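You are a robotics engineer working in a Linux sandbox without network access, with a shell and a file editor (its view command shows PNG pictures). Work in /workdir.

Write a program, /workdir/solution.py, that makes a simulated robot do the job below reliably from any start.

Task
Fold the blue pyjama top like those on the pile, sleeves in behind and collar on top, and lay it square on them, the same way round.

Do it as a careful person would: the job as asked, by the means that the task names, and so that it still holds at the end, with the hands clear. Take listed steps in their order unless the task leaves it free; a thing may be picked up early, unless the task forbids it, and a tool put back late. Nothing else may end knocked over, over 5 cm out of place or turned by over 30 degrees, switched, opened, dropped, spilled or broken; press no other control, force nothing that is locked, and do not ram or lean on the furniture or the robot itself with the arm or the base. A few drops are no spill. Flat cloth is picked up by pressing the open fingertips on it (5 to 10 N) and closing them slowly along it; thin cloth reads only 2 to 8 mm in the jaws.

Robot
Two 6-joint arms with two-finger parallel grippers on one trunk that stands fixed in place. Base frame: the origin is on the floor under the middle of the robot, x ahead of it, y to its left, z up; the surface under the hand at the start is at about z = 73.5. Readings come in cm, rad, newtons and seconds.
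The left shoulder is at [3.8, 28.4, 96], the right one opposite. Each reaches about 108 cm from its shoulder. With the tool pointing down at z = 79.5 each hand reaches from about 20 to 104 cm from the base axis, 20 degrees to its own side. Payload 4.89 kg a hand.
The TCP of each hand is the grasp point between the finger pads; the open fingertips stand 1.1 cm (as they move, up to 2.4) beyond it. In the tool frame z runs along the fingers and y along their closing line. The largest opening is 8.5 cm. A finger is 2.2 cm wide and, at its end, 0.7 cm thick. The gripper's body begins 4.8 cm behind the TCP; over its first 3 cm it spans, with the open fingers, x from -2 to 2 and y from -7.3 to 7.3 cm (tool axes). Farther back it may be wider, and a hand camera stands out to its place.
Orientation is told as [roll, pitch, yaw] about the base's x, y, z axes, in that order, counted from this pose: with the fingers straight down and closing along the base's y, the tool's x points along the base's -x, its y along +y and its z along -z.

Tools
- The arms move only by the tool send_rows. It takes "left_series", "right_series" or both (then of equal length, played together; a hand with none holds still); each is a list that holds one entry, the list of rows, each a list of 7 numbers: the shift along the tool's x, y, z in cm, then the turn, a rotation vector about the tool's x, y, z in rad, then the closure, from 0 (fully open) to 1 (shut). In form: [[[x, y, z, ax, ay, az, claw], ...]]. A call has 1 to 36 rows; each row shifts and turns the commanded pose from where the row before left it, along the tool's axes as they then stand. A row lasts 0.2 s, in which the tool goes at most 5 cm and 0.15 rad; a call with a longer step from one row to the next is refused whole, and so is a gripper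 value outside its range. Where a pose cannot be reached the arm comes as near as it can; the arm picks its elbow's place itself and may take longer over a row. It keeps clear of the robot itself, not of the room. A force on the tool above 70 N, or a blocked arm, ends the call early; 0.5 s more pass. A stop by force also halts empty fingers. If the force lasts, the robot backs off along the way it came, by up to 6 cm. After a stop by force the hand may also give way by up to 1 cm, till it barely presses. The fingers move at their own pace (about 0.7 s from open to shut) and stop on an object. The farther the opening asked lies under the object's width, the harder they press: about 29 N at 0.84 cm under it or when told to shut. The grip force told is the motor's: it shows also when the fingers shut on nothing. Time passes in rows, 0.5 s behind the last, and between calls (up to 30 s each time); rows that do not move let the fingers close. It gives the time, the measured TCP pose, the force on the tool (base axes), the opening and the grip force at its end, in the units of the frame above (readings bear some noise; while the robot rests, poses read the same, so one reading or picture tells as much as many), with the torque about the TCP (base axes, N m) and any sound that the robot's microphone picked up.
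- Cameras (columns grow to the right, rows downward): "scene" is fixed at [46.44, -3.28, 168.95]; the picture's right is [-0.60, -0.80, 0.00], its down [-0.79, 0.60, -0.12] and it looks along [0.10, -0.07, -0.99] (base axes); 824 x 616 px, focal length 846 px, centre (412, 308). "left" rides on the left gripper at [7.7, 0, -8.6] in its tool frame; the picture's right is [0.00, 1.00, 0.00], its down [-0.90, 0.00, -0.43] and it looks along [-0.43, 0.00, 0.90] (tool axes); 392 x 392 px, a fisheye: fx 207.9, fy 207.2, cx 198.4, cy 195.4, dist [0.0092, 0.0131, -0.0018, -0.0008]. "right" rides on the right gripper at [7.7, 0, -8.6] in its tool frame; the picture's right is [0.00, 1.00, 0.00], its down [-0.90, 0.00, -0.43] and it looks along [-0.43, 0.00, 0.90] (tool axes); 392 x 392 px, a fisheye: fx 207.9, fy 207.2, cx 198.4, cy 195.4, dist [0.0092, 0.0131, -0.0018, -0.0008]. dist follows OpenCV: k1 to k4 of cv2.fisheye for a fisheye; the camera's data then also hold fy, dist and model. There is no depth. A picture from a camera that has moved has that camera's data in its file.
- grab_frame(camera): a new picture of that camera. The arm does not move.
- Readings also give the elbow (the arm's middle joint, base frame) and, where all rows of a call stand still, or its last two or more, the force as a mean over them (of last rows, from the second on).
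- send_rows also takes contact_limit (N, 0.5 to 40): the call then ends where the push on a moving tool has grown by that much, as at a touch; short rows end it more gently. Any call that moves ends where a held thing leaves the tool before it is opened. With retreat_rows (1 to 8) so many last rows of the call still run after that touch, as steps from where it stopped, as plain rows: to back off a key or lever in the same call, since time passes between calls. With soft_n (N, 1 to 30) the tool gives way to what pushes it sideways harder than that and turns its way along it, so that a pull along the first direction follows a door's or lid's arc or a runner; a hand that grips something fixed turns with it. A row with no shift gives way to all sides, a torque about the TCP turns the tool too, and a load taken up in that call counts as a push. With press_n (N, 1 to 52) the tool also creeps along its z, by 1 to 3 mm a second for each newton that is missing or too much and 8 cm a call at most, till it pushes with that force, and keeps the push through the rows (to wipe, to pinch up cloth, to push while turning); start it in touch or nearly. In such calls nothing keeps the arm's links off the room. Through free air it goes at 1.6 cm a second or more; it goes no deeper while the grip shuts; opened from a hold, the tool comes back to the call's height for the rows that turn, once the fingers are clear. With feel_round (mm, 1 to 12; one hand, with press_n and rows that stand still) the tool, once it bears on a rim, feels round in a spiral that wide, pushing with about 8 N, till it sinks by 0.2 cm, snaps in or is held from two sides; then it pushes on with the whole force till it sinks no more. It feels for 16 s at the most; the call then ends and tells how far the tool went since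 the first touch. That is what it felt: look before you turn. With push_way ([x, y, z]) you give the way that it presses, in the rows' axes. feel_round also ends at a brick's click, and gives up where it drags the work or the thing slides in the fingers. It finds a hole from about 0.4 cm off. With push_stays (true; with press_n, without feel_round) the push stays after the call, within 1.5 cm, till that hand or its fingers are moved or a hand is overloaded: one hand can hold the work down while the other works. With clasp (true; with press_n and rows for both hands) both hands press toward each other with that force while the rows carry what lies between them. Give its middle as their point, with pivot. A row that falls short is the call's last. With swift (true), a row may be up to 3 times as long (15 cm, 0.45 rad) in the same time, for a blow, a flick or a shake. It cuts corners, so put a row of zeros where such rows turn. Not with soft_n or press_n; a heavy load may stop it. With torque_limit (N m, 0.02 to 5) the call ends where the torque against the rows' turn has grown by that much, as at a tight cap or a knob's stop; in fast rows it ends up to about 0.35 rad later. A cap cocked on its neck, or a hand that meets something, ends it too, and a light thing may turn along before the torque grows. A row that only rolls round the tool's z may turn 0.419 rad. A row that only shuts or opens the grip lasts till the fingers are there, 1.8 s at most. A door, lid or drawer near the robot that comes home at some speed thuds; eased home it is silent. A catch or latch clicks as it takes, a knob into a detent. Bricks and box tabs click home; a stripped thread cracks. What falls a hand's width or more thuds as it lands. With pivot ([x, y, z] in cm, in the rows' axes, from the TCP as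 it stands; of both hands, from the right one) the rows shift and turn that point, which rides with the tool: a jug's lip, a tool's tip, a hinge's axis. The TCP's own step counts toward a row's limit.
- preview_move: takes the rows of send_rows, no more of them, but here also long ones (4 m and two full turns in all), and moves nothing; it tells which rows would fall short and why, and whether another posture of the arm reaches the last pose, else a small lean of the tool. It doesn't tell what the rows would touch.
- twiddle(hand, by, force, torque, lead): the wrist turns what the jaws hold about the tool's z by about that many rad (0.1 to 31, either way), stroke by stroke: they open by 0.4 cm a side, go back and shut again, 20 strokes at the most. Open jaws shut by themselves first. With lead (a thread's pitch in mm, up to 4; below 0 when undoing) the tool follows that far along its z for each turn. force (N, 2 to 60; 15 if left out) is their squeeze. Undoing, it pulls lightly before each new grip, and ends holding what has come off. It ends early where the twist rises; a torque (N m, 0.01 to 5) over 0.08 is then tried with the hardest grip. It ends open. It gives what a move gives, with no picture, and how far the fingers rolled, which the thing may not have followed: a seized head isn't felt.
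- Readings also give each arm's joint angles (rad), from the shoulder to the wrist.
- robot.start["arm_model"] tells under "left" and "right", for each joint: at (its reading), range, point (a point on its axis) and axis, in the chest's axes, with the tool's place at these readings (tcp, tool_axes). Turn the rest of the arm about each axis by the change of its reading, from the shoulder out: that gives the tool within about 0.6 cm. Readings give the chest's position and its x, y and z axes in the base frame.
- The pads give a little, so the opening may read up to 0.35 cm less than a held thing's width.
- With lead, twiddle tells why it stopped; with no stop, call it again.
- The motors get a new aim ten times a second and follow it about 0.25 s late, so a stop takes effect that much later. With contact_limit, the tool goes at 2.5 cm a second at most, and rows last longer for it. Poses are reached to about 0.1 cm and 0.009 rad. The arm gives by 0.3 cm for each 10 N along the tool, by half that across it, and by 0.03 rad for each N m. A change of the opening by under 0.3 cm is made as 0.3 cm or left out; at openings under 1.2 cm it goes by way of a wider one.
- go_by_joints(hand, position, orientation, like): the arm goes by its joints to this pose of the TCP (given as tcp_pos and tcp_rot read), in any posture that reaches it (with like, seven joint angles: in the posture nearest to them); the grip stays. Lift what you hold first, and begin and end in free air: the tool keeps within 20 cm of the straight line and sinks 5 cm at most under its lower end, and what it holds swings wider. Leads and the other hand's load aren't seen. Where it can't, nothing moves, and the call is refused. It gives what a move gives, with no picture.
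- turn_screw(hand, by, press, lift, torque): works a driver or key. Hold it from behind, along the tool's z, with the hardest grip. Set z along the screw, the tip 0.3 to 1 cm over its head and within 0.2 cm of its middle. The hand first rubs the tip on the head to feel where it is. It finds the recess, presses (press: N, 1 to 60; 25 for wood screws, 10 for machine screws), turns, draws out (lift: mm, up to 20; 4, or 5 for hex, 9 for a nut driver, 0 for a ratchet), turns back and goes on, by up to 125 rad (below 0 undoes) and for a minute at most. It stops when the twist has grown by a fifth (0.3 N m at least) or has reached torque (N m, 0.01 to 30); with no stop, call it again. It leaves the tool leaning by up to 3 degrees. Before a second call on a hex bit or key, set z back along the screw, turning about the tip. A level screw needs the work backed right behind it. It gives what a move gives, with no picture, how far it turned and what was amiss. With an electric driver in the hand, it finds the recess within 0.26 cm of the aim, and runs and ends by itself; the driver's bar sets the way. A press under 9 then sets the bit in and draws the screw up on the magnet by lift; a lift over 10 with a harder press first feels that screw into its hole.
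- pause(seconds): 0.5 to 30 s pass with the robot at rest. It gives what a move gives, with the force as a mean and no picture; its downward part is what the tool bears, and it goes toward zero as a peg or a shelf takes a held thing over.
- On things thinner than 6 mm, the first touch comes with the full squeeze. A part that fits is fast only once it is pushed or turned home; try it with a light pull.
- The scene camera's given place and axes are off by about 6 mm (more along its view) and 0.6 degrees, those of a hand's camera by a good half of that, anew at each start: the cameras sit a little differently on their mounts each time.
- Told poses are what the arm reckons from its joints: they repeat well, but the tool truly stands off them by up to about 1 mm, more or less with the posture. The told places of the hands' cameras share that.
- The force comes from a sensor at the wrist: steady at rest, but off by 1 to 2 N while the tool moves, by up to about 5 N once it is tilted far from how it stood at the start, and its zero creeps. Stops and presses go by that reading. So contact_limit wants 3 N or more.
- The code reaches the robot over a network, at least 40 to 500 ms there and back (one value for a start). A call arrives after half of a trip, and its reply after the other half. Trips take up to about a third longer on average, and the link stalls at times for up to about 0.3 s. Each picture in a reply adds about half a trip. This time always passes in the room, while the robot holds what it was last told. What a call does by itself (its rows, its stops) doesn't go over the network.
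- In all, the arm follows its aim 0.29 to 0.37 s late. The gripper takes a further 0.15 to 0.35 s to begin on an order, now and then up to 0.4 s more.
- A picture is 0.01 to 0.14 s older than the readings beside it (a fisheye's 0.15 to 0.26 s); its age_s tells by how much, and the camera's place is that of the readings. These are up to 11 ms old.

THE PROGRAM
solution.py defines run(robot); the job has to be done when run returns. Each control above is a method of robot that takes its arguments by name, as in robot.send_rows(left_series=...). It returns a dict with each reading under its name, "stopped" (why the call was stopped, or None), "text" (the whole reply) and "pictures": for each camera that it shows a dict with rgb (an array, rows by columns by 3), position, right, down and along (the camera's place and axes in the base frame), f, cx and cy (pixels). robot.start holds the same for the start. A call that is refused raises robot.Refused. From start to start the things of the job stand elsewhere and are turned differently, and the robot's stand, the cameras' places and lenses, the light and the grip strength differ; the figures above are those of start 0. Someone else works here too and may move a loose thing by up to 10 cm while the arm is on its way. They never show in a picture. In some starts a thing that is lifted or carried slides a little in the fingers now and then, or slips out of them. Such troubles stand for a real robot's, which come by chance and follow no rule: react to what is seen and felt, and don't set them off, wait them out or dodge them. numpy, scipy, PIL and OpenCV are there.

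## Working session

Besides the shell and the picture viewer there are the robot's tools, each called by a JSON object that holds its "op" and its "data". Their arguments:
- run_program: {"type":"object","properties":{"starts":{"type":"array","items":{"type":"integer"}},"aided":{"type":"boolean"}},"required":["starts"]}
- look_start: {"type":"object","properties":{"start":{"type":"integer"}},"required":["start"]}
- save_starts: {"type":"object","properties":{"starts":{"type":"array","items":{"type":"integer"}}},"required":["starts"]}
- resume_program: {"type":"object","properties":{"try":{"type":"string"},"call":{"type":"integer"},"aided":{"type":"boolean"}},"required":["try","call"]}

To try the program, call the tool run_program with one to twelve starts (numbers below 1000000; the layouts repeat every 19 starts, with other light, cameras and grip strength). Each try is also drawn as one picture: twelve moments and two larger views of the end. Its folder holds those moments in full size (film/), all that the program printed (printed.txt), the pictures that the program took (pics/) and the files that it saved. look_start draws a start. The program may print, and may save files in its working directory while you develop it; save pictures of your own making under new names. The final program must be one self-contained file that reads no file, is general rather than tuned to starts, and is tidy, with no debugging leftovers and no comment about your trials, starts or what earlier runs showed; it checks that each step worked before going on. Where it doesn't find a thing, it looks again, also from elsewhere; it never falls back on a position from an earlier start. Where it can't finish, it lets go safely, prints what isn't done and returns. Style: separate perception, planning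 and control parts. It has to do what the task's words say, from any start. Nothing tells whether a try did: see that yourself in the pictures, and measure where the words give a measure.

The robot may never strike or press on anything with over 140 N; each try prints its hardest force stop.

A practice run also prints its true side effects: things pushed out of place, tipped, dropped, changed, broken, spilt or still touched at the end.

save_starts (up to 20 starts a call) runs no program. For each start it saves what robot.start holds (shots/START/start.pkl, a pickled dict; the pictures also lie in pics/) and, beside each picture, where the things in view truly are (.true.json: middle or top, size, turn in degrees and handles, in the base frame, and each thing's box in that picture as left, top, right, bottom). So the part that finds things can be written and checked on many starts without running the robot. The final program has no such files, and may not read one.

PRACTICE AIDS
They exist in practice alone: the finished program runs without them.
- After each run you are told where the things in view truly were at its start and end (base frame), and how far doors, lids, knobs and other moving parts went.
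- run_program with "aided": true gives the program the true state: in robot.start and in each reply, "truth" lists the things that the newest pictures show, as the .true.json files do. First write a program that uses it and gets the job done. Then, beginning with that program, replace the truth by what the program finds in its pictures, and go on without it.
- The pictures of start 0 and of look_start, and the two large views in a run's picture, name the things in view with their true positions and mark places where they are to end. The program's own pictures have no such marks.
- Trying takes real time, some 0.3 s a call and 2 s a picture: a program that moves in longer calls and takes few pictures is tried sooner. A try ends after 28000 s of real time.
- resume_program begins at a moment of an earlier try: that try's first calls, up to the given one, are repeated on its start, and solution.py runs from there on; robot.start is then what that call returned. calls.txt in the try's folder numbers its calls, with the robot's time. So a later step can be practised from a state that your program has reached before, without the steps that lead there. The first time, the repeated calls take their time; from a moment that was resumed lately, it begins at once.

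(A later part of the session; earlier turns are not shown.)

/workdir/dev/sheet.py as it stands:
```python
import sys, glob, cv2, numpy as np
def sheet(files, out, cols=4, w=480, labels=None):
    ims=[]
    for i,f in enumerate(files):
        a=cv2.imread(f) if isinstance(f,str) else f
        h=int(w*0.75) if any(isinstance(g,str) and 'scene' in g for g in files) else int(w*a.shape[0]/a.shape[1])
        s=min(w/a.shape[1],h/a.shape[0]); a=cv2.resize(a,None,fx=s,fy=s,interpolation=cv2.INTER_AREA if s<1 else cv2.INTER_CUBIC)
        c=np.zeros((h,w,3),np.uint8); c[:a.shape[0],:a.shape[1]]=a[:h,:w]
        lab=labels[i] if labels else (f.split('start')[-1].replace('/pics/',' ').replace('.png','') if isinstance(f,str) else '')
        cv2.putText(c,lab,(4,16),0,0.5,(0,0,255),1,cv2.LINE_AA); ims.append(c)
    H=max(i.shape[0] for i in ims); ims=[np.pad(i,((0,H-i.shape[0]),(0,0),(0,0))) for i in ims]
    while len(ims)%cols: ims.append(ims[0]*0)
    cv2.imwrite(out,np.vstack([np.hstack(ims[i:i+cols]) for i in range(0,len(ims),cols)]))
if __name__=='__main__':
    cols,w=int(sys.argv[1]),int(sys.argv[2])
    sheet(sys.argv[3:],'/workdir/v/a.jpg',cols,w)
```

{"op": "run_program", "data": {"starts": [13,32,51,70,2,21,3,22,5,24,9,16], "aided": true}}

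```text
start 13: the program ran to its end; ended at 182 s after 76 calls; force stops 0; side effects: none; picture: runs/011_start13/film.png
truly, at the start (base frame, cm): blue pyjama top middle [51.6, -5.0, 77.0], its own corners (two of the hem, then the upper outer ends) [[53.4, -9.2, 73.8], [52.8, -5.1, 73.6], [57.2, 1.5, 73.6], [42.2, -9.7, 73.6]], the middle of its top edge [48.7, -0.3, 74.2], 20% lying open; cover of the grey paperback book middle [83.0, 47.0, 106.9], turned to -0.0 degrees (shut 0.0, open 180.0); front half of the grey paperback book middle [83.0, 47.0, 106.4], turned to -0.0 degrees (shut 0.0, open 180.0); grey paperback book middle [83.0, 47.0, 105.5], turned -84.0 degrees
truly, at the end (base frame, cm): blue pyjama top middle [47.5, -64.8, 79.2], its own corners (two of the hem, then the upper outer ends) [[48.8, -56.9, 77.8], [57.3, -66.6, 78.6], [49.4, -63.6, 79.0], [50.3, -65.7, 79.7]], the middle of its top edge [57.9, -64.0, 77.8], 25% lying open; folded pyjama top middle [46.3, -68.4, 76.6], turned -94.0 degrees; folded pyjama top middle [48.3, -66.9, 74.5], turned -97.0 degrees; laundry tub middle [83.7, 14.0, 75.7], turned -86.0 degrees
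truly, parts that move: cover of the grey paperback book turns from 0 (shut) to 180 (open) degrees: -0 at the start, -0 to -0 on the way, -0 at the end; front half of the grey paperback book turns from 0 (shut) to 180 (open) degrees: -0 at the start, -0 to -0 on the way, -0 at the end

start 32: the program ran to its end; ended at 206 s after 75 calls; force stops 0; side effects: none; picture: runs/011_start32/film.png
truly, at the start (base frame, cm): blue pyjama top middle [51.6, -5.0, 77.0], its own corners (two of the hem, then the upper outer ends) [[53.4, -9.2, 73.8], [52.8, -5.1, 73.6], [57.2, 1.5, 73.6], [42.2, -9.7, 73.6]], the middle of its top edge [48.7, -0.3, 74.2], 20% lying open; laundry tub middle [83.7, 14.0, 75.7], turned -86.0 degrees; folded pyjama top middle [50.5, -65.3, 76.6], turned -94.0 degrees; grey paperback book middle [83.0, 47.0, 105.5], turned -84.0 degrees; front half of the grey paperback book middle [83.0, 47.0, 106.4], turned to -0.0 degrees (shut 0.0, open 180.0); cover of the grey paperback book middle [83.0, 47.0, 106.9], turned to -0.0 degrees (shut 0.0, open 180.0); folded pyjama top middle [50.3, -65.3, 74.5], turned -96.0 degrees
truly, at the end (base frame, cm): blue pyjama top middle [47.5, -64.6, 78.9], its own corners (two of the hem, then the upper outer ends) [[56.1, -52.5, 75.1], [57.5, -67.6, 78.6], [45.9, -67.9, 78.1], [50.1, -62.6, 78.8]], the middle of its top edge [57.1, -64.0, 78.7], 29% lying open; folded pyjama top middle [50.3, -65.4, 76.6], turned -93.0 degrees; folded pyjama top middle [50.2, -65.4, 74.5], turned -96.0 degrees; laundry tub middle [83.7, 14.0, 75.7], turned -86.0 degrees
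truly, parts that move: front half of the grey paperback book turns from 0 (shut) to 180 (open) degrees: -0 at the start, -0 to -0 on the way, -0 at the end; cover of the grey paperback book turns from 0 (shut) to 180 (open) degrees: -0 at the start, -0 to -0 on the way, -0 at the end

start 51: the program ran to its end; ended at 177 s after 67 calls; force stops 0; side effects: none; picture: runs/011_start51/film.png
truly, at the start (base frame, cm): blue pyjama top middle [51.6, -5.0, 77.0], its own corners (two of the hem, then the upper outer ends) [[53.4, -9.2, 73.8], [52.9, -5.1, 73.6], [57.2, 1.5, 73.6], [42.2, -9.7, 73.6]], the middle of its top edge [48.7, -0.2, 74.2], 20% lying open
truly, at the end (base frame, cm): blue pyjama top middle [47.0, -64.0, 78.8], its own corners (two of the hem, then the upper outer ends) [[56.4, -59.8, 78.5], [58.0, -68.4, 78.7], [47.0, -69.1, 78.7], [42.1, -55.8, 77.3]], the middle of its top edge [57.8, -64.5, 78.4], 27% lying open; folded pyjama top middle [50.5, -65.3, 76.6], turned -94.0 degrees; folded pyjama top middle [50.4, -65.3, 74.5], turned -96.0 degrees; laundry tub middle [83.7, 14.0, 75.7], turned -86.0 degrees

start 70: the program ran to its end; ended at 181 s after 67 calls; force stops 0; side effects: none; picture: runs/011_start70/film.png
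truly, at the start (base frame, cm): blue pyjama top middle [51.6, -5.0, 77.0], its own corners (two of the hem, then the upper outer ends) [[53.4, -9.2, 73.8], [52.8, -5.1, 73.6], [57.2, 1.5, 73.6], [42.2, -9.7, 73.6]], the middle of its top edge [48.7, -0.3, 74.2], 20% lying open
truly, at the end (base frame, cm): blue pyjama top middle [48.4, -65.3, 78.8], its own corners (two of the hem, then the upper outer ends) [[59.1, -60.1, 78.7], [57.8, -70.3, 78.6], [49.9, -63.4, 78.6], [47.5, -62.8, 78.3]], the middle of its top edge [58.7, -67.8, 78.4], 31% lying open; folded pyjama top middle [50.3, -65.4, 76.6], turned -93.0 degrees; folded pyjama top middle [50.2, -65.4, 74.5], turned -96.0 degrees; laundry tub middle [83.7, 14.0, 75.7], turned -86.0 degrees
truly, parts that move: cover of the grey paperback book turns from 0 (shut) to 180 (open) degrees: -0 at the start, -0 to -0 on the way, -0 at the end; front half of the grey paperback book turns from 0 (shut) to 180 (open) degrees: -0 at the start, -0 to -0 on the way, -0 at the end

start 2: the program crashed; ended at 195 s after 69 calls; force stops 0; side effects: pyjama is still touched; picture: runs/011_start2/film.png
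truly, at the start (base frame, cm): blue pyjama top middle [49.9, -2.9, 77.0], its own corners (two of the hem, then the upper outer ends) [[51.0, -7.4, 73.8], [51.2, -3.2, 73.6], [56.5, 2.6, 73.6], [40.0, -6.2, 73.6]], the middle of its top edge [47.8, 2.2, 74.1], 21% lying open; front half of the grey paperback book middle [83.0, 47.0, 106.4], turned to -0.0 degrees (shut 0.0, open 180.0); cover of the grey paperback book middle [83.0, 47.0, 106.9], turned to -0.0 degrees (shut 0.0, open 180.0); grey paperback book middle [83.0, 47.0, 105.5], turned -84.0 degrees; laundry tub middle [83.7, 14.0, 75.7], turned -86.0 degrees; folded pyjama top middle [49.4, -60.1, 76.6], turned -67.0 degrees; folded pyjama top middle [49.1, -59.9, 74.5], turned -69.0 degrees
truly, at the end (base frame, cm): blue pyjama top middle [47.4, -14.6, 75.4], its own corners (two of the hem, then the upper outer ends) [[35.1, -18.6, 75.7], [44.8, -11.1, 76.9], [46.4, -13.9, 76.6], [49.8, -16.7, 76.5]], the middle of its top edge [48.1, -5.8, 75.3], 25% lying open; laundry tub middle [83.7, 14.0, 75.7], turned -86.0 degrees
truly, parts that move: front half of the grey paperback book turns from 0 (shut) to 180 (open) degrees: -0 at the start, -0 to -0 on the way, -0 at the end; cover of the grey paperback book turns from 0 (shut) to 180 (open) degrees: -0 at the start, -0 to -0 on the way, -0 at the end
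Traceback (most recent call last):
  File "solution.py", line 784, in run
    E.do([Stroke(K.at(*g), closing, w_, opening=4.5, depth=0.3, sweep=0)], hands=("right",), opening=2.4, peek=sorted({min(first, 8), min(first + 1, 9), min(first + 2, 10)}))
    ~~~~^^^^^^^^^^^^^^^^^^^^^^^^^^^^^^^^^^^^^^^^^^^^^^^^^^^^^^^^^^^^^^^^^^^^^^^^^^^^^^^^^^^^^^^^^^^^^^^^^^^^^^^^^^^^^^^^^^^^^^^^^^^^^^^^^^^^^^^^^^^^^^^^^^^^^^^^^^^^^^^^^^^^^^
  File "solution.py", line 636, in do
    s.A.pinch(plan, s.idle)
    ~~~~~~~~~^^^^^^^^^^^^^^
  File "solution.py", line 558, in pinch
    self.check_hold(plan)
    ~~~~~~~~~~~~~~~^^^^^^
  File "solution.py", line 563, in check_hold
    raise Slipped("the %s hand holds no cloth" % hand)
<run_path>.Slipped: the right hand holds no cloth

start 21: the program ran to its end; ended at 174 s after 71 calls; force stops 0; side effects: none; picture: runs/011_start21/film.png
truly, at the start (base frame, cm): blue pyjama top middle [49.9, -2.9, 77.0], its own corners (two of the hem, then the upper outer ends) [[51.0, -7.4, 73.8], [51.2, -3.2, 73.6], [56.5, 2.6, 73.6], [40.0, -6.2, 73.6]], the middle of its top edge [47.8, 2.2, 74.1], 21% lying open; grey paperback book middle [83.0, 47.0, 105.5], turned -84.0 degrees; front half of the grey paperback book middle [83.0, 47.0, 106.4], turned to -0.0 degrees (shut 0.0, open 180.0); cover of the grey paperback book middle [83.0, 47.0, 106.9], turned to -0.0 degrees (shut 0.0, open 180.0); folded pyjama top middle [49.4, -60.1, 76.6], turned -67.0 degrees; laundry tub middle [83.7, 14.0, 75.7], turned -86.0 degrees; folded pyjama top middle [49.1, -59.9, 74.5], turned -69.0 degrees
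truly, at the end (base frame, cm): blue pyjama top middle [46.4, -61.7, 78.8], its own corners (two of the hem, then the upper outer ends) [[52.6, -48.5, 78.8], [58.3, -60.2, 78.6], [45.7, -58.6, 78.9], [41.8, -59.6, 78.2]], the middle of its top edge [55.1, -57.0, 78.2], 30% lying open; folded pyjama top middle [49.4, -60.1, 76.6], turned -67.0 degrees; folded pyjama top middle [49.1, -59.9, 74.5], turned -69.0 degrees; laundry tub middle [83.7, 14.0, 75.7], turned -86.0 degrees
truly, parts that move: front half of the grey paperback book turns from 0 (shut) to 180 (open) degrees: -0 at the start, -0 to -0 on the way, -0 at the end; cover of the grey paperback book turns from 0 (shut) to 180 (open) degrees: -0 at the start, -0 to -0 on the way, -0 at the end

start 3: the program ran to its end; ended at 185 s after 75 calls; force stops 0; side effects: none; picture: runs/011_start3/film.png
truly, at the start (base frame, cm): blue pyjama top middle [51.9, -14.5, 77.0], its own corners (two of the hem, then the upper outer ends) [[54.2, -18.5, 73.8], [53.2, -14.4, 73.6], [56.6, -7.4, 73.6], [43.3, -20.4, 73.6]], the middle of its top edge [48.4, -10.2, 74.1], 21% lying open; folded pyjama top middle [50.8, -61.0, 76.6], turned -88.0 degrees; folded pyjama top middle [50.7, -60.6, 74.5], turned -91.0 degrees
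truly, at the end (base frame, cm): blue pyjama top middle [47.6, -60.9, 79.6], its own corners (two of the hem, then the upper outer ends) [[56.4, -53.4, 80.7], [56.8, -59.0, 78.5], [44.4, -58.9, 80.9], [48.4, -61.3, 80.1]], the middle of its top edge [55.9, -57.8, 79.9], 20% lying open; folded pyjama top middle [45.6, -59.6, 76.6], turned -87.0 degrees; folded pyjama top middle [48.2, -60.0, 74.5], turned -91.0 degrees
truly, parts that move: cover of the grey paperback book turns from 0 (shut) to 180 (open) degrees: -0 at the start, -0 to -0 on the way, -0 at the end; front half of the grey paperback book turns from 0 (shut) to 180 (open) degrees: -0 at the start, -0 to -0 on the way, -0 at the end

start 22: the program ran to its end; ended at 190 s after 78 calls; force stops 0; side effects: none; picture: runs/011_start22/film.png
truly, at the start (base frame, cm): blue pyjama top middle [51.9, -14.5, 77.0], its own corners (two of the hem, then the upper outer ends) [[54.2, -18.5, 73.8], [53.2, -14.4, 73.6], [56.6, -7.4, 73.6], [43.3, -20.4, 73.6]], the middle of its top edge [48.4, -10.2, 74.1], 21% lying open; folded pyjama top middle [50.8, -61.0, 76.6], turned -88.0 degrees; folded pyjama top middle [50.7, -60.6, 74.5], turned -91.0 degrees; cover of the grey paperback book middle [83.0, 37.0, 106.9], turned to -0.0 degrees (shut 0.0, open 180.0); front half of the grey paperback book middle [83.0, 37.0, 106.4], turned to -0.0 degrees (shut 0.0, open 180.0); grey paperback book middle [83.0, 37.0, 105.5], turned -84.0 degrees; laundry tub middle [83.7, 4.0, 75.7], turned -86.0 degrees
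truly, at the end (base frame, cm): blue pyjama top middle [46.6, -60.7, 77.1], its own corners (two of the hem, then the upper outer ends) [[41.0, -44.0, 76.6], [51.8, -44.0, 75.4], [50.8, -70.4, 80.0], [46.0, -67.9, 79.3]], the middle of its top edge [47.0, -79.0, 73.7], 43% lying open; folded pyjama top middle [50.8, -61.0, 76.6], turned -88.0 degrees; folded pyjama top middle [50.7, -60.6, 74.5], turned -91.0 degrees; laundry tub middle [83.7, 4.0, 75.7], turned -86.0 degrees
truly, parts that move: cover of the grey paperback book turns from 0 (shut) to 180 (open) degrees: -0 at the start, -0 to -0 on the way, -0 at the end; front half of the grey paperback book turns from 0 (shut) to 180 (open) degrees: -0 at the start, -0 to -0 on the way, -0 at the end

start 5: the program ran to its end; ended at 218 s after 81 calls; force stops 0; side effects: none; picture: runs/011_start5/film.png
truly, at the start (base frame, cm): blue pyjama top middle [54.9, -13.7, 77.0], its own corners (two of the hem, then the upper outer ends) [[53.8, -18.2, 73.8], [55.9, -14.6, 73.6], [63.3, -11.9, 73.6], [44.6, -11.9, 73.6]], the middle of its top edge [55.4, -8.2, 74.2], 21% lying open; folded pyjama top middle [53.1, -62.0, 76.6], turned -87.0 degrees; folded pyjama top middle [53.0, -61.6, 74.5], turned -90.0 degrees; cover of the grey paperback book middle [88.0, 42.0, 106.9], turned to -0.0 degrees (shut 0.0, open 180.0); front half of the grey paperback book middle [88.0, 42.0, 106.4], turned to -0.0 degrees (shut 0.0, open 180.0); grey paperback book middle [88.0, 42.0, 105.5], turned -84.0 degrees
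truly, at the end (base frame, cm): blue pyjama top middle [56.7, -57.4, 77.4], its own corners (two of the hem, then the upper outer ends) [[72.6, -43.8, 74.5], [75.8, -54.6, 75.6], [48.8, -60.6, 82.0], [46.3, -56.0, 78.6]], the middle of its top edge [47.4, -66.5, 77.8], 40% lying open; folded pyjama top middle [49.4, -64.4, 76.6], turned -87.0 degrees; folded pyjama top middle [51.1, -63.1, 74.5], turned -92.0 degrees
truly, parts that move: cover of the grey paperback book turns from 0 (shut) to 180 (open) degrees: -0 at the start, -0 to -0 on the way, -0 at the end; front half of the grey paperback book turns from 0 (shut) to 180 (open) degrees: -0 at the start, -0 to -0 on the way, -0 at the end

start 24: the program ran to its end; ended at 171 s after 66 calls; force stops 0; side effects: none; picture: runs/011_start24/film.png
truly, at the start (base frame, cm): blue pyjama top middle [54.9, -13.7, 77.0], its own corners (two of the hem, then the upper outer ends) [[53.8, -18.2, 73.8], [55.9, -14.6, 73.6], [63.3, -11.9, 73.6], [44.6, -11.9, 73.6]], the middle of its top edge [55.4, -8.2, 74.2], 21% lying open; folded pyjama top middle [53.1, -62.0, 76.6], turned -87.0 degrees; folded pyjama top middle [53.0, -61.6, 74.5], turned -90.0 degrees
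truly, at the end (base frame, cm): blue pyjama top middle [50.6, -61.9, 79.4], its own corners (two of the hem, then the upper outer ends) [[61.7, -53.9, 75.4], [63.1, -64.7, 78.0], [51.2, -58.0, 83.5], [50.3, -55.3, 83.2]], the middle of its top edge [41.4, -67.8, 78.9], 27% lying open; folded pyjama top middle [49.5, -64.0, 76.6], turned -87.0 degrees; folded pyjama top middle [51.1, -62.8, 74.5], turned -91.0 degrees

start 9: the program crashed; ended at 173 s after 68 calls; force stops 0; side effects: pyjama is still touched; picture: runs/011_start9/film.png
truly, at the start (base frame, cm): blue pyjama top middle [48.9, -7.7, 77.0], its own corners (two of the hem, then the upper outer ends) [[50.5, -12.1, 73.8], [50.2, -7.9, 73.6], [54.9, -1.6, 73.6], [39.4, -11.9, 73.6]], the middle of its top edge [46.3, -2.8, 74.2], 20% lying open; folded pyjama top middle [56.1, -63.2, 76.6], turned -108.0 degrees; folded pyjama top middle [55.9, -62.7, 74.5], turned -111.0 degrees; laundry tub middle [78.7, 9.0, 75.7], turned -86.0 degrees; front half of the grey paperback book middle [78.0, 42.0, 106.4], turned to -0.0 degrees (shut 0.0, open 180.0); cover of the grey paperback book middle [78.0, 42.0, 106.9], turned to -0.0 degrees (shut 0.0, open 180.0); grey paperback book middle [78.0, 42.0, 105.5], turned -84.0 degrees
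truly, at the end (base frame, cm): blue pyjama top middle [66.5, -28.6, 75.0], its own corners (two of the hem, then the upper outer ends) [[56.6, -23.0, 74.5], [66.7, -19.1, 74.8], [68.4, -27.9, 74.0], [65.3, -28.0, 74.9]], the middle of its top edge [62.5, -20.3, 74.2], 28% lying open; folded pyjama top middle [55.9, -62.7, 74.5], turned -111.0 degrees; folded pyjama top middle [56.1, -63.2, 76.6], turned -108.0 degrees; laundry tub middle [78.7, 9.0, 75.7], turned -86.0 degrees
truly, parts that move: front half of the grey paperback book turns from 0 (shut) to 180 (open) degrees: -0 at the start, -0 to -0 on the way, -0 at the end; cover of the grey paperback book turns from 0 (shut) to 180 (open) degrees: -0 at the start, -0 to -0 on the way, -0 at the end
Traceback (most recent call last):
  File "solution.py", line 784, in run
    E.do([Stroke(K.at(*g), closing, w_, opening=4.5, depth=0.3, sweep=0)], hands=("right",), opening=2.4, peek=sorted({min(first, 8), min(first + 1, 9), min(first + 2, 10)}))
    ~~~~^^^^^^^^^^^^^^^^^^^^^^^^^^^^^^^^^^^^^^^^^^^^^^^^^^^^^^^^^^^^^^^^^^^^^^^^^^^^^^^^^^^^^^^^^^^^^^^^^^^^^^^^^^^^^^^^^^^^^^^^^^^^^^^^^^^^^^^^^^^^^^^^^^^^^^^^^^^^^^^^^^^^^^
  File "solution.py", line 653, in do
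    s.A.carry({h: p[done:k] for h, p in paths.items()}, step=3.0); done = k
    ~~~~~~~~~^^^^^^^^^^^^^^^^^^^^^^^^^^^^^^^^^^^^^^^^^^^^^^^^^^^^
  File "solution.py", line 569, in carry
    raise (Slipped if "left the tool" in str(self.reading["stopped"]) else Trouble)("a move with the cloth ended early")
<run_path>.Trouble: a move with the cloth ended early

start 16: the program ran to its end; ended at 158 s after 66 calls; force stops 0; side effects: none; picture: runs/011_start16/film.png
truly, at the start (base frame, cm): blue pyjama top middle [54.1, -12.5, 77.0], its own corners (two of the hem, then the upper outer ends) [[53.1, -17.0, 73.8], [55.1, -13.3, 73.6], [62.4, -10.5, 73.6], [43.8, -10.9, 73.6]], the middle of its top edge [54.5, -6.9, 74.1], 21% lying open; folded pyjama top middle [53.2, -64.1, 76.6], turned -104.0 degrees; folded pyjama top middle [53.0, -63.9, 74.5], turned -106.0 degrees; laundry tub middle [83.7, 4.0, 75.7], turned -86.0 degrees; grey paperback book middle [83.0, 37.0, 105.5], turned -84.0 degrees; front half of the grey paperback book middle [83.0, 37.0, 106.4], turned to -0.0 degrees (shut 0.0, open 180.0); cover of the grey paperback book middle [83.0, 37.0, 106.9], turned to -0.0 degrees (shut 0.0, open 180.0)
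truly, at the end (base frame, cm): blue pyjama top middle [51.2, -64.7, 79.0], its own corners (two of the hem, then the upper outer ends) [[61.4, -62.1, 76.4], [59.8, -69.7, 76.0], [49.0, -68.2, 78.6], [50.8, -67.4, 79.3]], the middle of its top edge [59.1, -67.0, 76.0], 22% lying open; folded pyjama top middle [44.5, -65.0, 76.6], turned -97.0 degrees; folded pyjama top middle [48.5, -64.4, 74.5], turned -105.0 degrees; laundry tub middle [83.7, 4.0, 75.7], turned -86.0 degrees
truly, parts that move: front half of the grey paperback book turns from 0 (shut) to 180 (open) degrees: -0 at the start, -0 to -0 on the way, -0 at the end; cover of the grey paperback book turns from 0 (shut) to 180 (open) degrees: -0 at the start, -0 to -0 on the way, -0 at the end
```

```bash
cd /workdir/dev; cat rows.py; python3 rows.py 011 "51 70 21 24 16" "3:60 5:80 7:160 8:160" 320
```

```text
# rows.py RUN "starts" "tags" W [crop]
import sys,cv2,numpy as np,os
from sheet import sheet
run,starts,tags,w=sys.argv[1],sys.argv[2].split(),sys.argv[3].split(),int(sys.argv[4])
crop=int(sys.argv[5]) if len(sys.argv)>5 else 0
cols=int(sys.argv[6]) if len(sys.argv)>6 else len(tags)
ims,labs=[],[]
for s in starts:
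    for t in tags:
        t,_,c=t.partition(':'); c=int(c) if c else crop
        f=f'/workdir/runs/{run}_start{s}/'+(t if t[0]=='k' else 'o_'+t)+'.png'
        a=cv2.imread(f) if os.path.exists(f) else np.zeros((640,640,3),np.uint8)
        if c: a=a[c:-c,c:-c]
        a=np.clip((a/255.0)**0.8*275,0,255).astype(np.uint8)
        ims.append(a); labs.append(f'{s}/{t}')
sheet(ims,'/workdir/v/'+(sys.argv[7] if len(sys.argv)>7 else 'a')+'.jpg',cols,w,labs)
```

```bash
cd /workdir/dev; wc -l *.py; cat a_geom.py b_see.py
```

```text
  186 a_geom.py
  115 b_see.py
  135 base.py
  110 c_plan.py
  153 d_ctl.py
   27 devhead.py
  196 e6.py
  195 e7.py
  204 e8.py
   19 fake.py
   20 ortho.py
   16 rows.py
   16 sheet.py
   16 t2.py
   18 t3.py
    7 t4.py
 1433 total
"""Folds a pyjama top like those on its pile and lays it on them.

Lengths are in cm and angles in rad, in the robot's base frame.
"""
import itertools

import cv2
import numpy as np
from scipy import ndimage, optimize
from scipy.spatial.transform import Rotation

HANDS = ("left", "right")
TABLE_Z = 73.5
TIP = 2.4                   # how far the shut fingertips stand beyond the TCP
JAW = 8.5                   # largest opening


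class Trouble(Exception):
    """A step did not work out."""


# --------------------------------------------------------------------------- geometry

def unit(v):
    return np.asarray(v, float) / max(np.linalg.norm(v), 1e-9)


def perp(v):
    return np.array([-v[1], v[0]])


def heading(v):
    return float(np.arctan2(v[1], v[0]))


def direction(angle):
    return np.array([np.cos(angle), np.sin(angle)])


def wrap(angle):
    return (angle + np.pi) % (2 * np.pi) - np.pi


def distance(a, b):
    return float(np.linalg.norm(np.asarray(a, float) - b))


def other(hand):
    return HANDS[1 - HANDS.index(hand)]


def pose(xy, z, yaw=0.0, lean=(0.0, 0.0), gap=0.0):
    """A hand's pose: place, yaw, the way and angle that its wrist leans, and its opening."""
    return np.array([xy[0], xy[1], z, yaw, lean[0], lean[1], gap], float)


def changed(p, xy=None, z=None, yaw=None, lean=None, gap=None):
    q = np.array(p, float)
    for where, value in ((slice(0, 2), xy), (2, z), (3, yaw), (slice(4, 6), lean), (6, gap)):
        if value is not None:
            q[where] = value
    return q


def tool_axes(poses):
    """The tool's axes as matrix columns, for one pose or for rows of poses."""
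    p = np.asarray(poses, float)
    zero = np.zeros_like(p[..., 0])
    lean = Rotation.from_rotvec(np.stack([-p[..., 5], p[..., 4], zero], -1))
    spin = Rotation.from_rotvec(np.stack([zero, zero, p[..., 3]], -1))
    return (lean * spin).as_matrix() * [-1.0, 1.0, -1.0]


def densify(paths, step=4.8, turn=0.14):
    """Cuts the hands' equally long lists of poses into short steps, without the first poses."""
    rows = {hand: [] for hand in paths}
    for i in range(1, len(next(iter(paths.values())))):
        count = 1
        for path in paths.values():
            d = path[i] - path[i - 1]
            swing = np.hypot(d[3], np.hypot(d[4], d[5])) * 1.04
            count = max(count, int(np.ceil(np.linalg.norm(d[:3]) / step)), int(np.ceil(swing / turn)))
        for hand, path in paths.items():
            rows[hand] += [path[i - 1] + (path[i] - path[i - 1]) * (k + 1) / count for k in range(count)]
    return {hand: np.array(r) for hand, r in rows.items()}


class Camera:
    """One picture with its pinhole or fisheye model; `mount` corrects the camera's seat."""

    def __init__(self, data, mount=None):
        self.data = data
        self.rgb = np.asarray(data["rgb"])
        self.pos = np.array(data["position"], float)
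        self.axes = np.array([data["right"], data["down"], data["along"]], float).T
        if mount is not None:
            self.pos = self.pos + self.axes @ mount[:3]
            self.axes = self.axes @ Rotation.from_rotvec(mount[3:]).as_matrix()
        self.focal = np.array([data["f"], data.get("fy", data["f"])], float)
        self.centre = np.array([data["cx"], data["cy"]], float) - 0.5
        self.dist = np.array(data["dist"], float) if data.get("model") == "fisheye" else None

    def _bend(self, angle):
        a2, k = np.minimum(angle, 1.5) ** 2, self.dist
        return 1 + a2 * (k[0] + a2 * (k[1] + a2 * (k[2] + a2 * k[3])))

    def project(self, points):
        q = (np.asarray(points, float) - self.pos) @ self.axes
        if self.dist is None:
            return q[..., :2] / np.maximum(q[..., 2:], 1e-3) * self.focal + self.centre
        radius = np.maximum(np.hypot(q[..., 0], q[..., 1]), 1e-9)
        angle = np.arctan2(radius, q[..., 2])
        return q[..., :2] * (angle * self._bend(angle) / radius)[..., None] * self.focal + self.centre

    def on_plane(self, pixels, z):
        m = (np.asarray(pixels, float) - self.centre) / self.focal
        if self.dist is None:
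            ray = np.concatenate([m, np.ones_like(m[..., :1])], -1)
        else:
            bent = angle = np.maximum(np.linalg.norm(m, axis=-1), 1e-9)
            for _ in range(8):
                angle = bent / self._bend(angle)
            ray = np.concatenate([m * (np.sin(angle) / bent)[..., None], np.cos(angle)[..., None]], -1)
        ray = ray @ self.axes.T
        return self.pos + ray * ((z - self.pos[2]) / ray[..., 2])[..., None]


class ArmModel:
    """Where an arm's links lie for given poses of its hand, with the elbow up."""

    RADII = np.array([6.5, 7.5, 4.8, 4.3, 4.3, 4.3, 2.4, 1.4, 2.6])

    def __init__(self, start, hand):
        model = start["arm_model"][hand]
        origin = np.array(start["chest position"], float)
        joints, axes = np.array(model["point"], float) + origin, np.array(model["axis"], float)
        side = axes[1]
        self.base = joints[0]
        self.upper, self.fore = (np.linalg.norm(v - (v @ side) * side)
                                 for v in (joints[3] - joints[0], joints[4] - joints[3]))
        self.offsets = [(joints[i] - joints[0]) @ side for i in (1, 3, 5)]
        self.link = abs((joints[6] - joints[5]) @ axes[5])
        self.tool = abs((np.array(model["tcp"]) + origin - joints[5]) @ axes[6])

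    def links(self, poses):
        """Returns the room left in the joints (cm, below 0 if none) and both ends of each link."""
        poses = np.atleast_2d(poses)
        tcp, axes = poses[:, :3], tool_axes(poses)
        x, y, z = axes[..., 0], axes[..., 1], axes[..., 2]
        wrist = tcp - self.tool * z
        v = wrist - self.base
        azimuth = np.arctan2(v[:, 1], v[:, 0]) - np.arcsin(np.clip(self.offsets[2] / np.hypot(v[:, 0], v[:, 1]), -1, 1))
        out = np.stack([np.cos(azimuth), np.sin(azimuth), 0 * azimuth], -1)
        side = np.stack([-out[:, 1], out[:, 0], out[:, 2]], -1)
        fifth = np.cross(z, side)
        fifth /= np.linalg.norm(fifth, axis=1, keepdims=True)
        knuckle = wrist - self.link * fifth
        ahead, above = ((knuckle - self.base) * out).sum(1), knuckle[:, 2] - self.base[2]
        span = np.hypot(ahead, above)
        rise = np.arctan2(above, ahead) + np.arccos(
            np.clip((span ** 2 + self.upper ** 2 - self.fore ** 2) / (2 * span * self.upper), -1, 1))
        elbow = self.base + self.upper * (np.cos(rise)[:, None] * out + np.sin(rise)[:, None] * [0, 0, 1.0])
        spin = np.arctan2((np.cross(x, fifth) * -z).sum(1), -(x * fifth).sum(1))
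        spin = poses[:, 3] - azimuth + wrap(spin - poses[:, 3] + azimuth)
        room = np.min([self.upper + self.fore - 1.2 - span, ahead - 14, np.hypot(v[:, 0], v[:, 1]) - 28.5, 25 * (2.85 - np.abs(spin)),
                       30 * (0.9 - np.abs((z * side).sum(1)))], axis=0)
        inward = side * np.sign(self.offsets[2])
        fore_end = knuckle + side * (self.offsets[1] - self.offsets[2])
        inner, outer = elbow + side * self.offsets[0], elbow + side * self.offsets[1]
        half = 2.5 + poses[:, 6:] / 3
        ends = [(self.base + side * self.offsets[0], inner), (inner + 2 * inward, outer), (outer, fore_end),
                (fore_end - 2 * inward, knuckle), (knuckle - 2.5 * fifth, wrist), (wrist - 2.5 * z, tcp - 9 * z),
                (tcp - 4.5 * z - half * y, tcp - 4.5 * z + half * y), (tcp + z - 2 * y, tcp + z + 2 * y),
                (tcp - 10 * z, tcp - 8.8 * z + 8 * x)]
        return room, np.stack([e[0] for e in ends], 1), np.stack([e[1] for e in ends], 1)


def link_gap(one, two):
    """The least distance between two arms' links, for each pair of poses."""
    points = one[1][:, :, None] + (one[2] - one[1])[:, :, None] * np.linspace(0, 1, 9)[:, None]
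    along = (two[2] - two[1])[:, None, None]
    v = points[:, :, :, None] - two[1][:, None, None]
    share = np.clip((v * along).sum(-1) / (along * along).sum(-1), 0, 1)
    gaps = np.linalg.norm(v - share[..., None] * along, axis=-1).min(2)
    return (gaps - ArmModel.RADII[:, None] - ArmModel.RADII).min((1, 2))


# --------------------------------------------------------------------------- perception

CELL = 0.2
GRID_ORIGIN = np.array([6.0, -124.0])
GRID_SHAPE = (570, 880)


def to_cells(xy):
    return (np.asarray(xy, float)[..., :2] - GRID_ORIGIN) / CELL


def to_xy(cells):
    return np.asarray(cells, float) * CELL + GRID_ORIGIN


def disc(radius):
    size = 2 * int(round(radius / CELL)) + 1
    return cv2.getStructuringElement(cv2.MORPH_ELLIPSE, (size, size))


def grown(mask, by):
    operation = cv2.dilate if by > 0 else cv2.erode
    return operation(mask.astype(np.uint8), disc(abs(by))) > 0


def filled(polygon):
    mask = np.zeros(GRID_SHAPE, np.uint8)
    cv2.fillPoly(mask, [np.round(to_cells(polygon)[:, ::-1] * 16).astype(np.int32)], 1, shift=4)
    return mask > 0


def blobs(mask, least):
    """The connected parts of at least `least` square cm, the largest first."""
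    count, labels, stats, _ = cv2.connectedComponentsWithStats(mask.astype(np.uint8))
    order = 1 + np.argsort(-stats[1:count, cv2.CC_STAT_AREA])
    return [labels == i for i in order if stats[i, cv2.CC_STAT_AREA] * CELL ** 2 >= least]


class TopView:
    """A picture redrawn as seen from straight above, true to scale at the height z."""

    def __init__(self, camera, z=TABLE_Z + 0.3):
        self.camera, self.z = camera, z
        xy = to_xy(np.moveaxis(np.indices(GRID_SHAPE), 0, -1))
        uv = camera.project(np.dstack([xy, np.full(GRID_SHAPE, z)])).astype(np.float32)
        u, v = uv[..., 0], uv[..., 1]
        height, width = camera.rgb.shape[:2]
        self.seen = (u > 1) & (v > 1) & (u < width - 2) & (v < height - 2)
        if camera.dist is not None:
            off_u, off_v = np.moveaxis((uv - camera.centre) / camera.focal, -1, 0)
            clear_of_fingers = (off_v < 0.13) | ((np.abs(off_u) < 0.28) & (off_v < 0.55))
            self.seen &= (np.hypot(off_u, off_v) < 1.03) & clear_of_fingers
        self.image = cv2.remap(camera.rgb, u, v, cv2.INTER_CUBIC)
        r, g, b = np.moveaxis(cv2.GaussianBlur(self.image.astype(np.float32), (0, 0), 0.8), -1, 0)
        self.blue = self.seen & (b - r > 0.15 * (b + r) + 4) & (b - g > 0.08 * (b + g))
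        self.warmth = (r + g - 2 * b) / (r + g + b + 15)
        self.light = (r + g + b) / 3
        self.cloth = ndimage.binary_fill_holes(cv2.morphologyEx(self.blue.astype(np.uint8), cv2.MORPH_OPEN, disc(0.2)))


class Shape:
    """The outline of a piece of cloth on the table."""

    def __init__(self, mask):
        self.mask = mask
        self.points = to_xy(np.argwhere(mask))
        self.area = len(self.points) * CELL ** 2
        self.centre = self.points.mean(0)
        contours = cv2.findContours(mask.astype(np.uint8), cv2.RETR_EXTERNAL, cv2.CHAIN_APPROX_NONE)[0]
        self.outline = to_xy(max(contours, key=len)[:, 0, ::-1])

    def covers(self, xy):
        cells = np.moveaxis(to_cells(xy), -1, 0)
        return ndimage.map_coordinates(self.mask.astype(np.uint8), cells.reshape(2, -1), order=0).reshape(cells.shape[1:]) > 0

    def farthest(self, way):
        return self.outline[np.argmax(self.outline @ way)]

    def edge(self, start, way, limit=45.0):
        """The last point of the cloth on the line from `start` along `way`."""
        line = start + np.arange(0, limit, CELL / 2)[:, None] * way
        inside = np.flatnonzero(self.covers(line))
        return line[inside[-1]] if len(inside) else np.array(start, float)


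class Frame:
    """Axes of a garment: `up` runs from its hem to its collar, `across` to the left of that."""

    def __init__(self, origin, up):
        self.origin, self.up = np.array(origin[:2], float), unit(up)
        self.across = perp(self.up)

    def at(self, along, across=0.0):
        return self.origin + np.multiply.outer(along, self.up) + np.multiply.outer(across, self.across)

    def of(self, xy):
        return (np.asarray(xy)[..., :2] - self.origin) @ np.array([self.up, self.across]).T


def body_frame(shape, up, span=(3.0, 19.0)):
    """Axes with their origin in the middle of the hem, from the two sides of the lower body."""
    frame = Frame(shape.centre, up)
    for _ in range(3):
        local = frame.of(shape.points)
        hem = np.percentile(local[:, 0], 1.0)
        stations = hem + np.arange(*span, 1.0)
        sides = np.array([np.percentile(local[np.abs(local[:, 0] - t) < 0.5, 1], [0, 100]) for t in stations])
        slope, offset = np.polyfit(stations, sides.mean(1), 1)
        frame = Frame(frame.at(hem, offset + slope * hem), frame.up + slope * frame.across)
    local = frame.of(shape.points)
    middle = local[np.abs(local[:, 1]) < 7]
    hem = np.percentile(middle[:, 0], 0.7) - 0.2
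    return Frame(frame.at(hem), frame.up), float(np.median(sides[:, 1] - sides[:, 0]))
```

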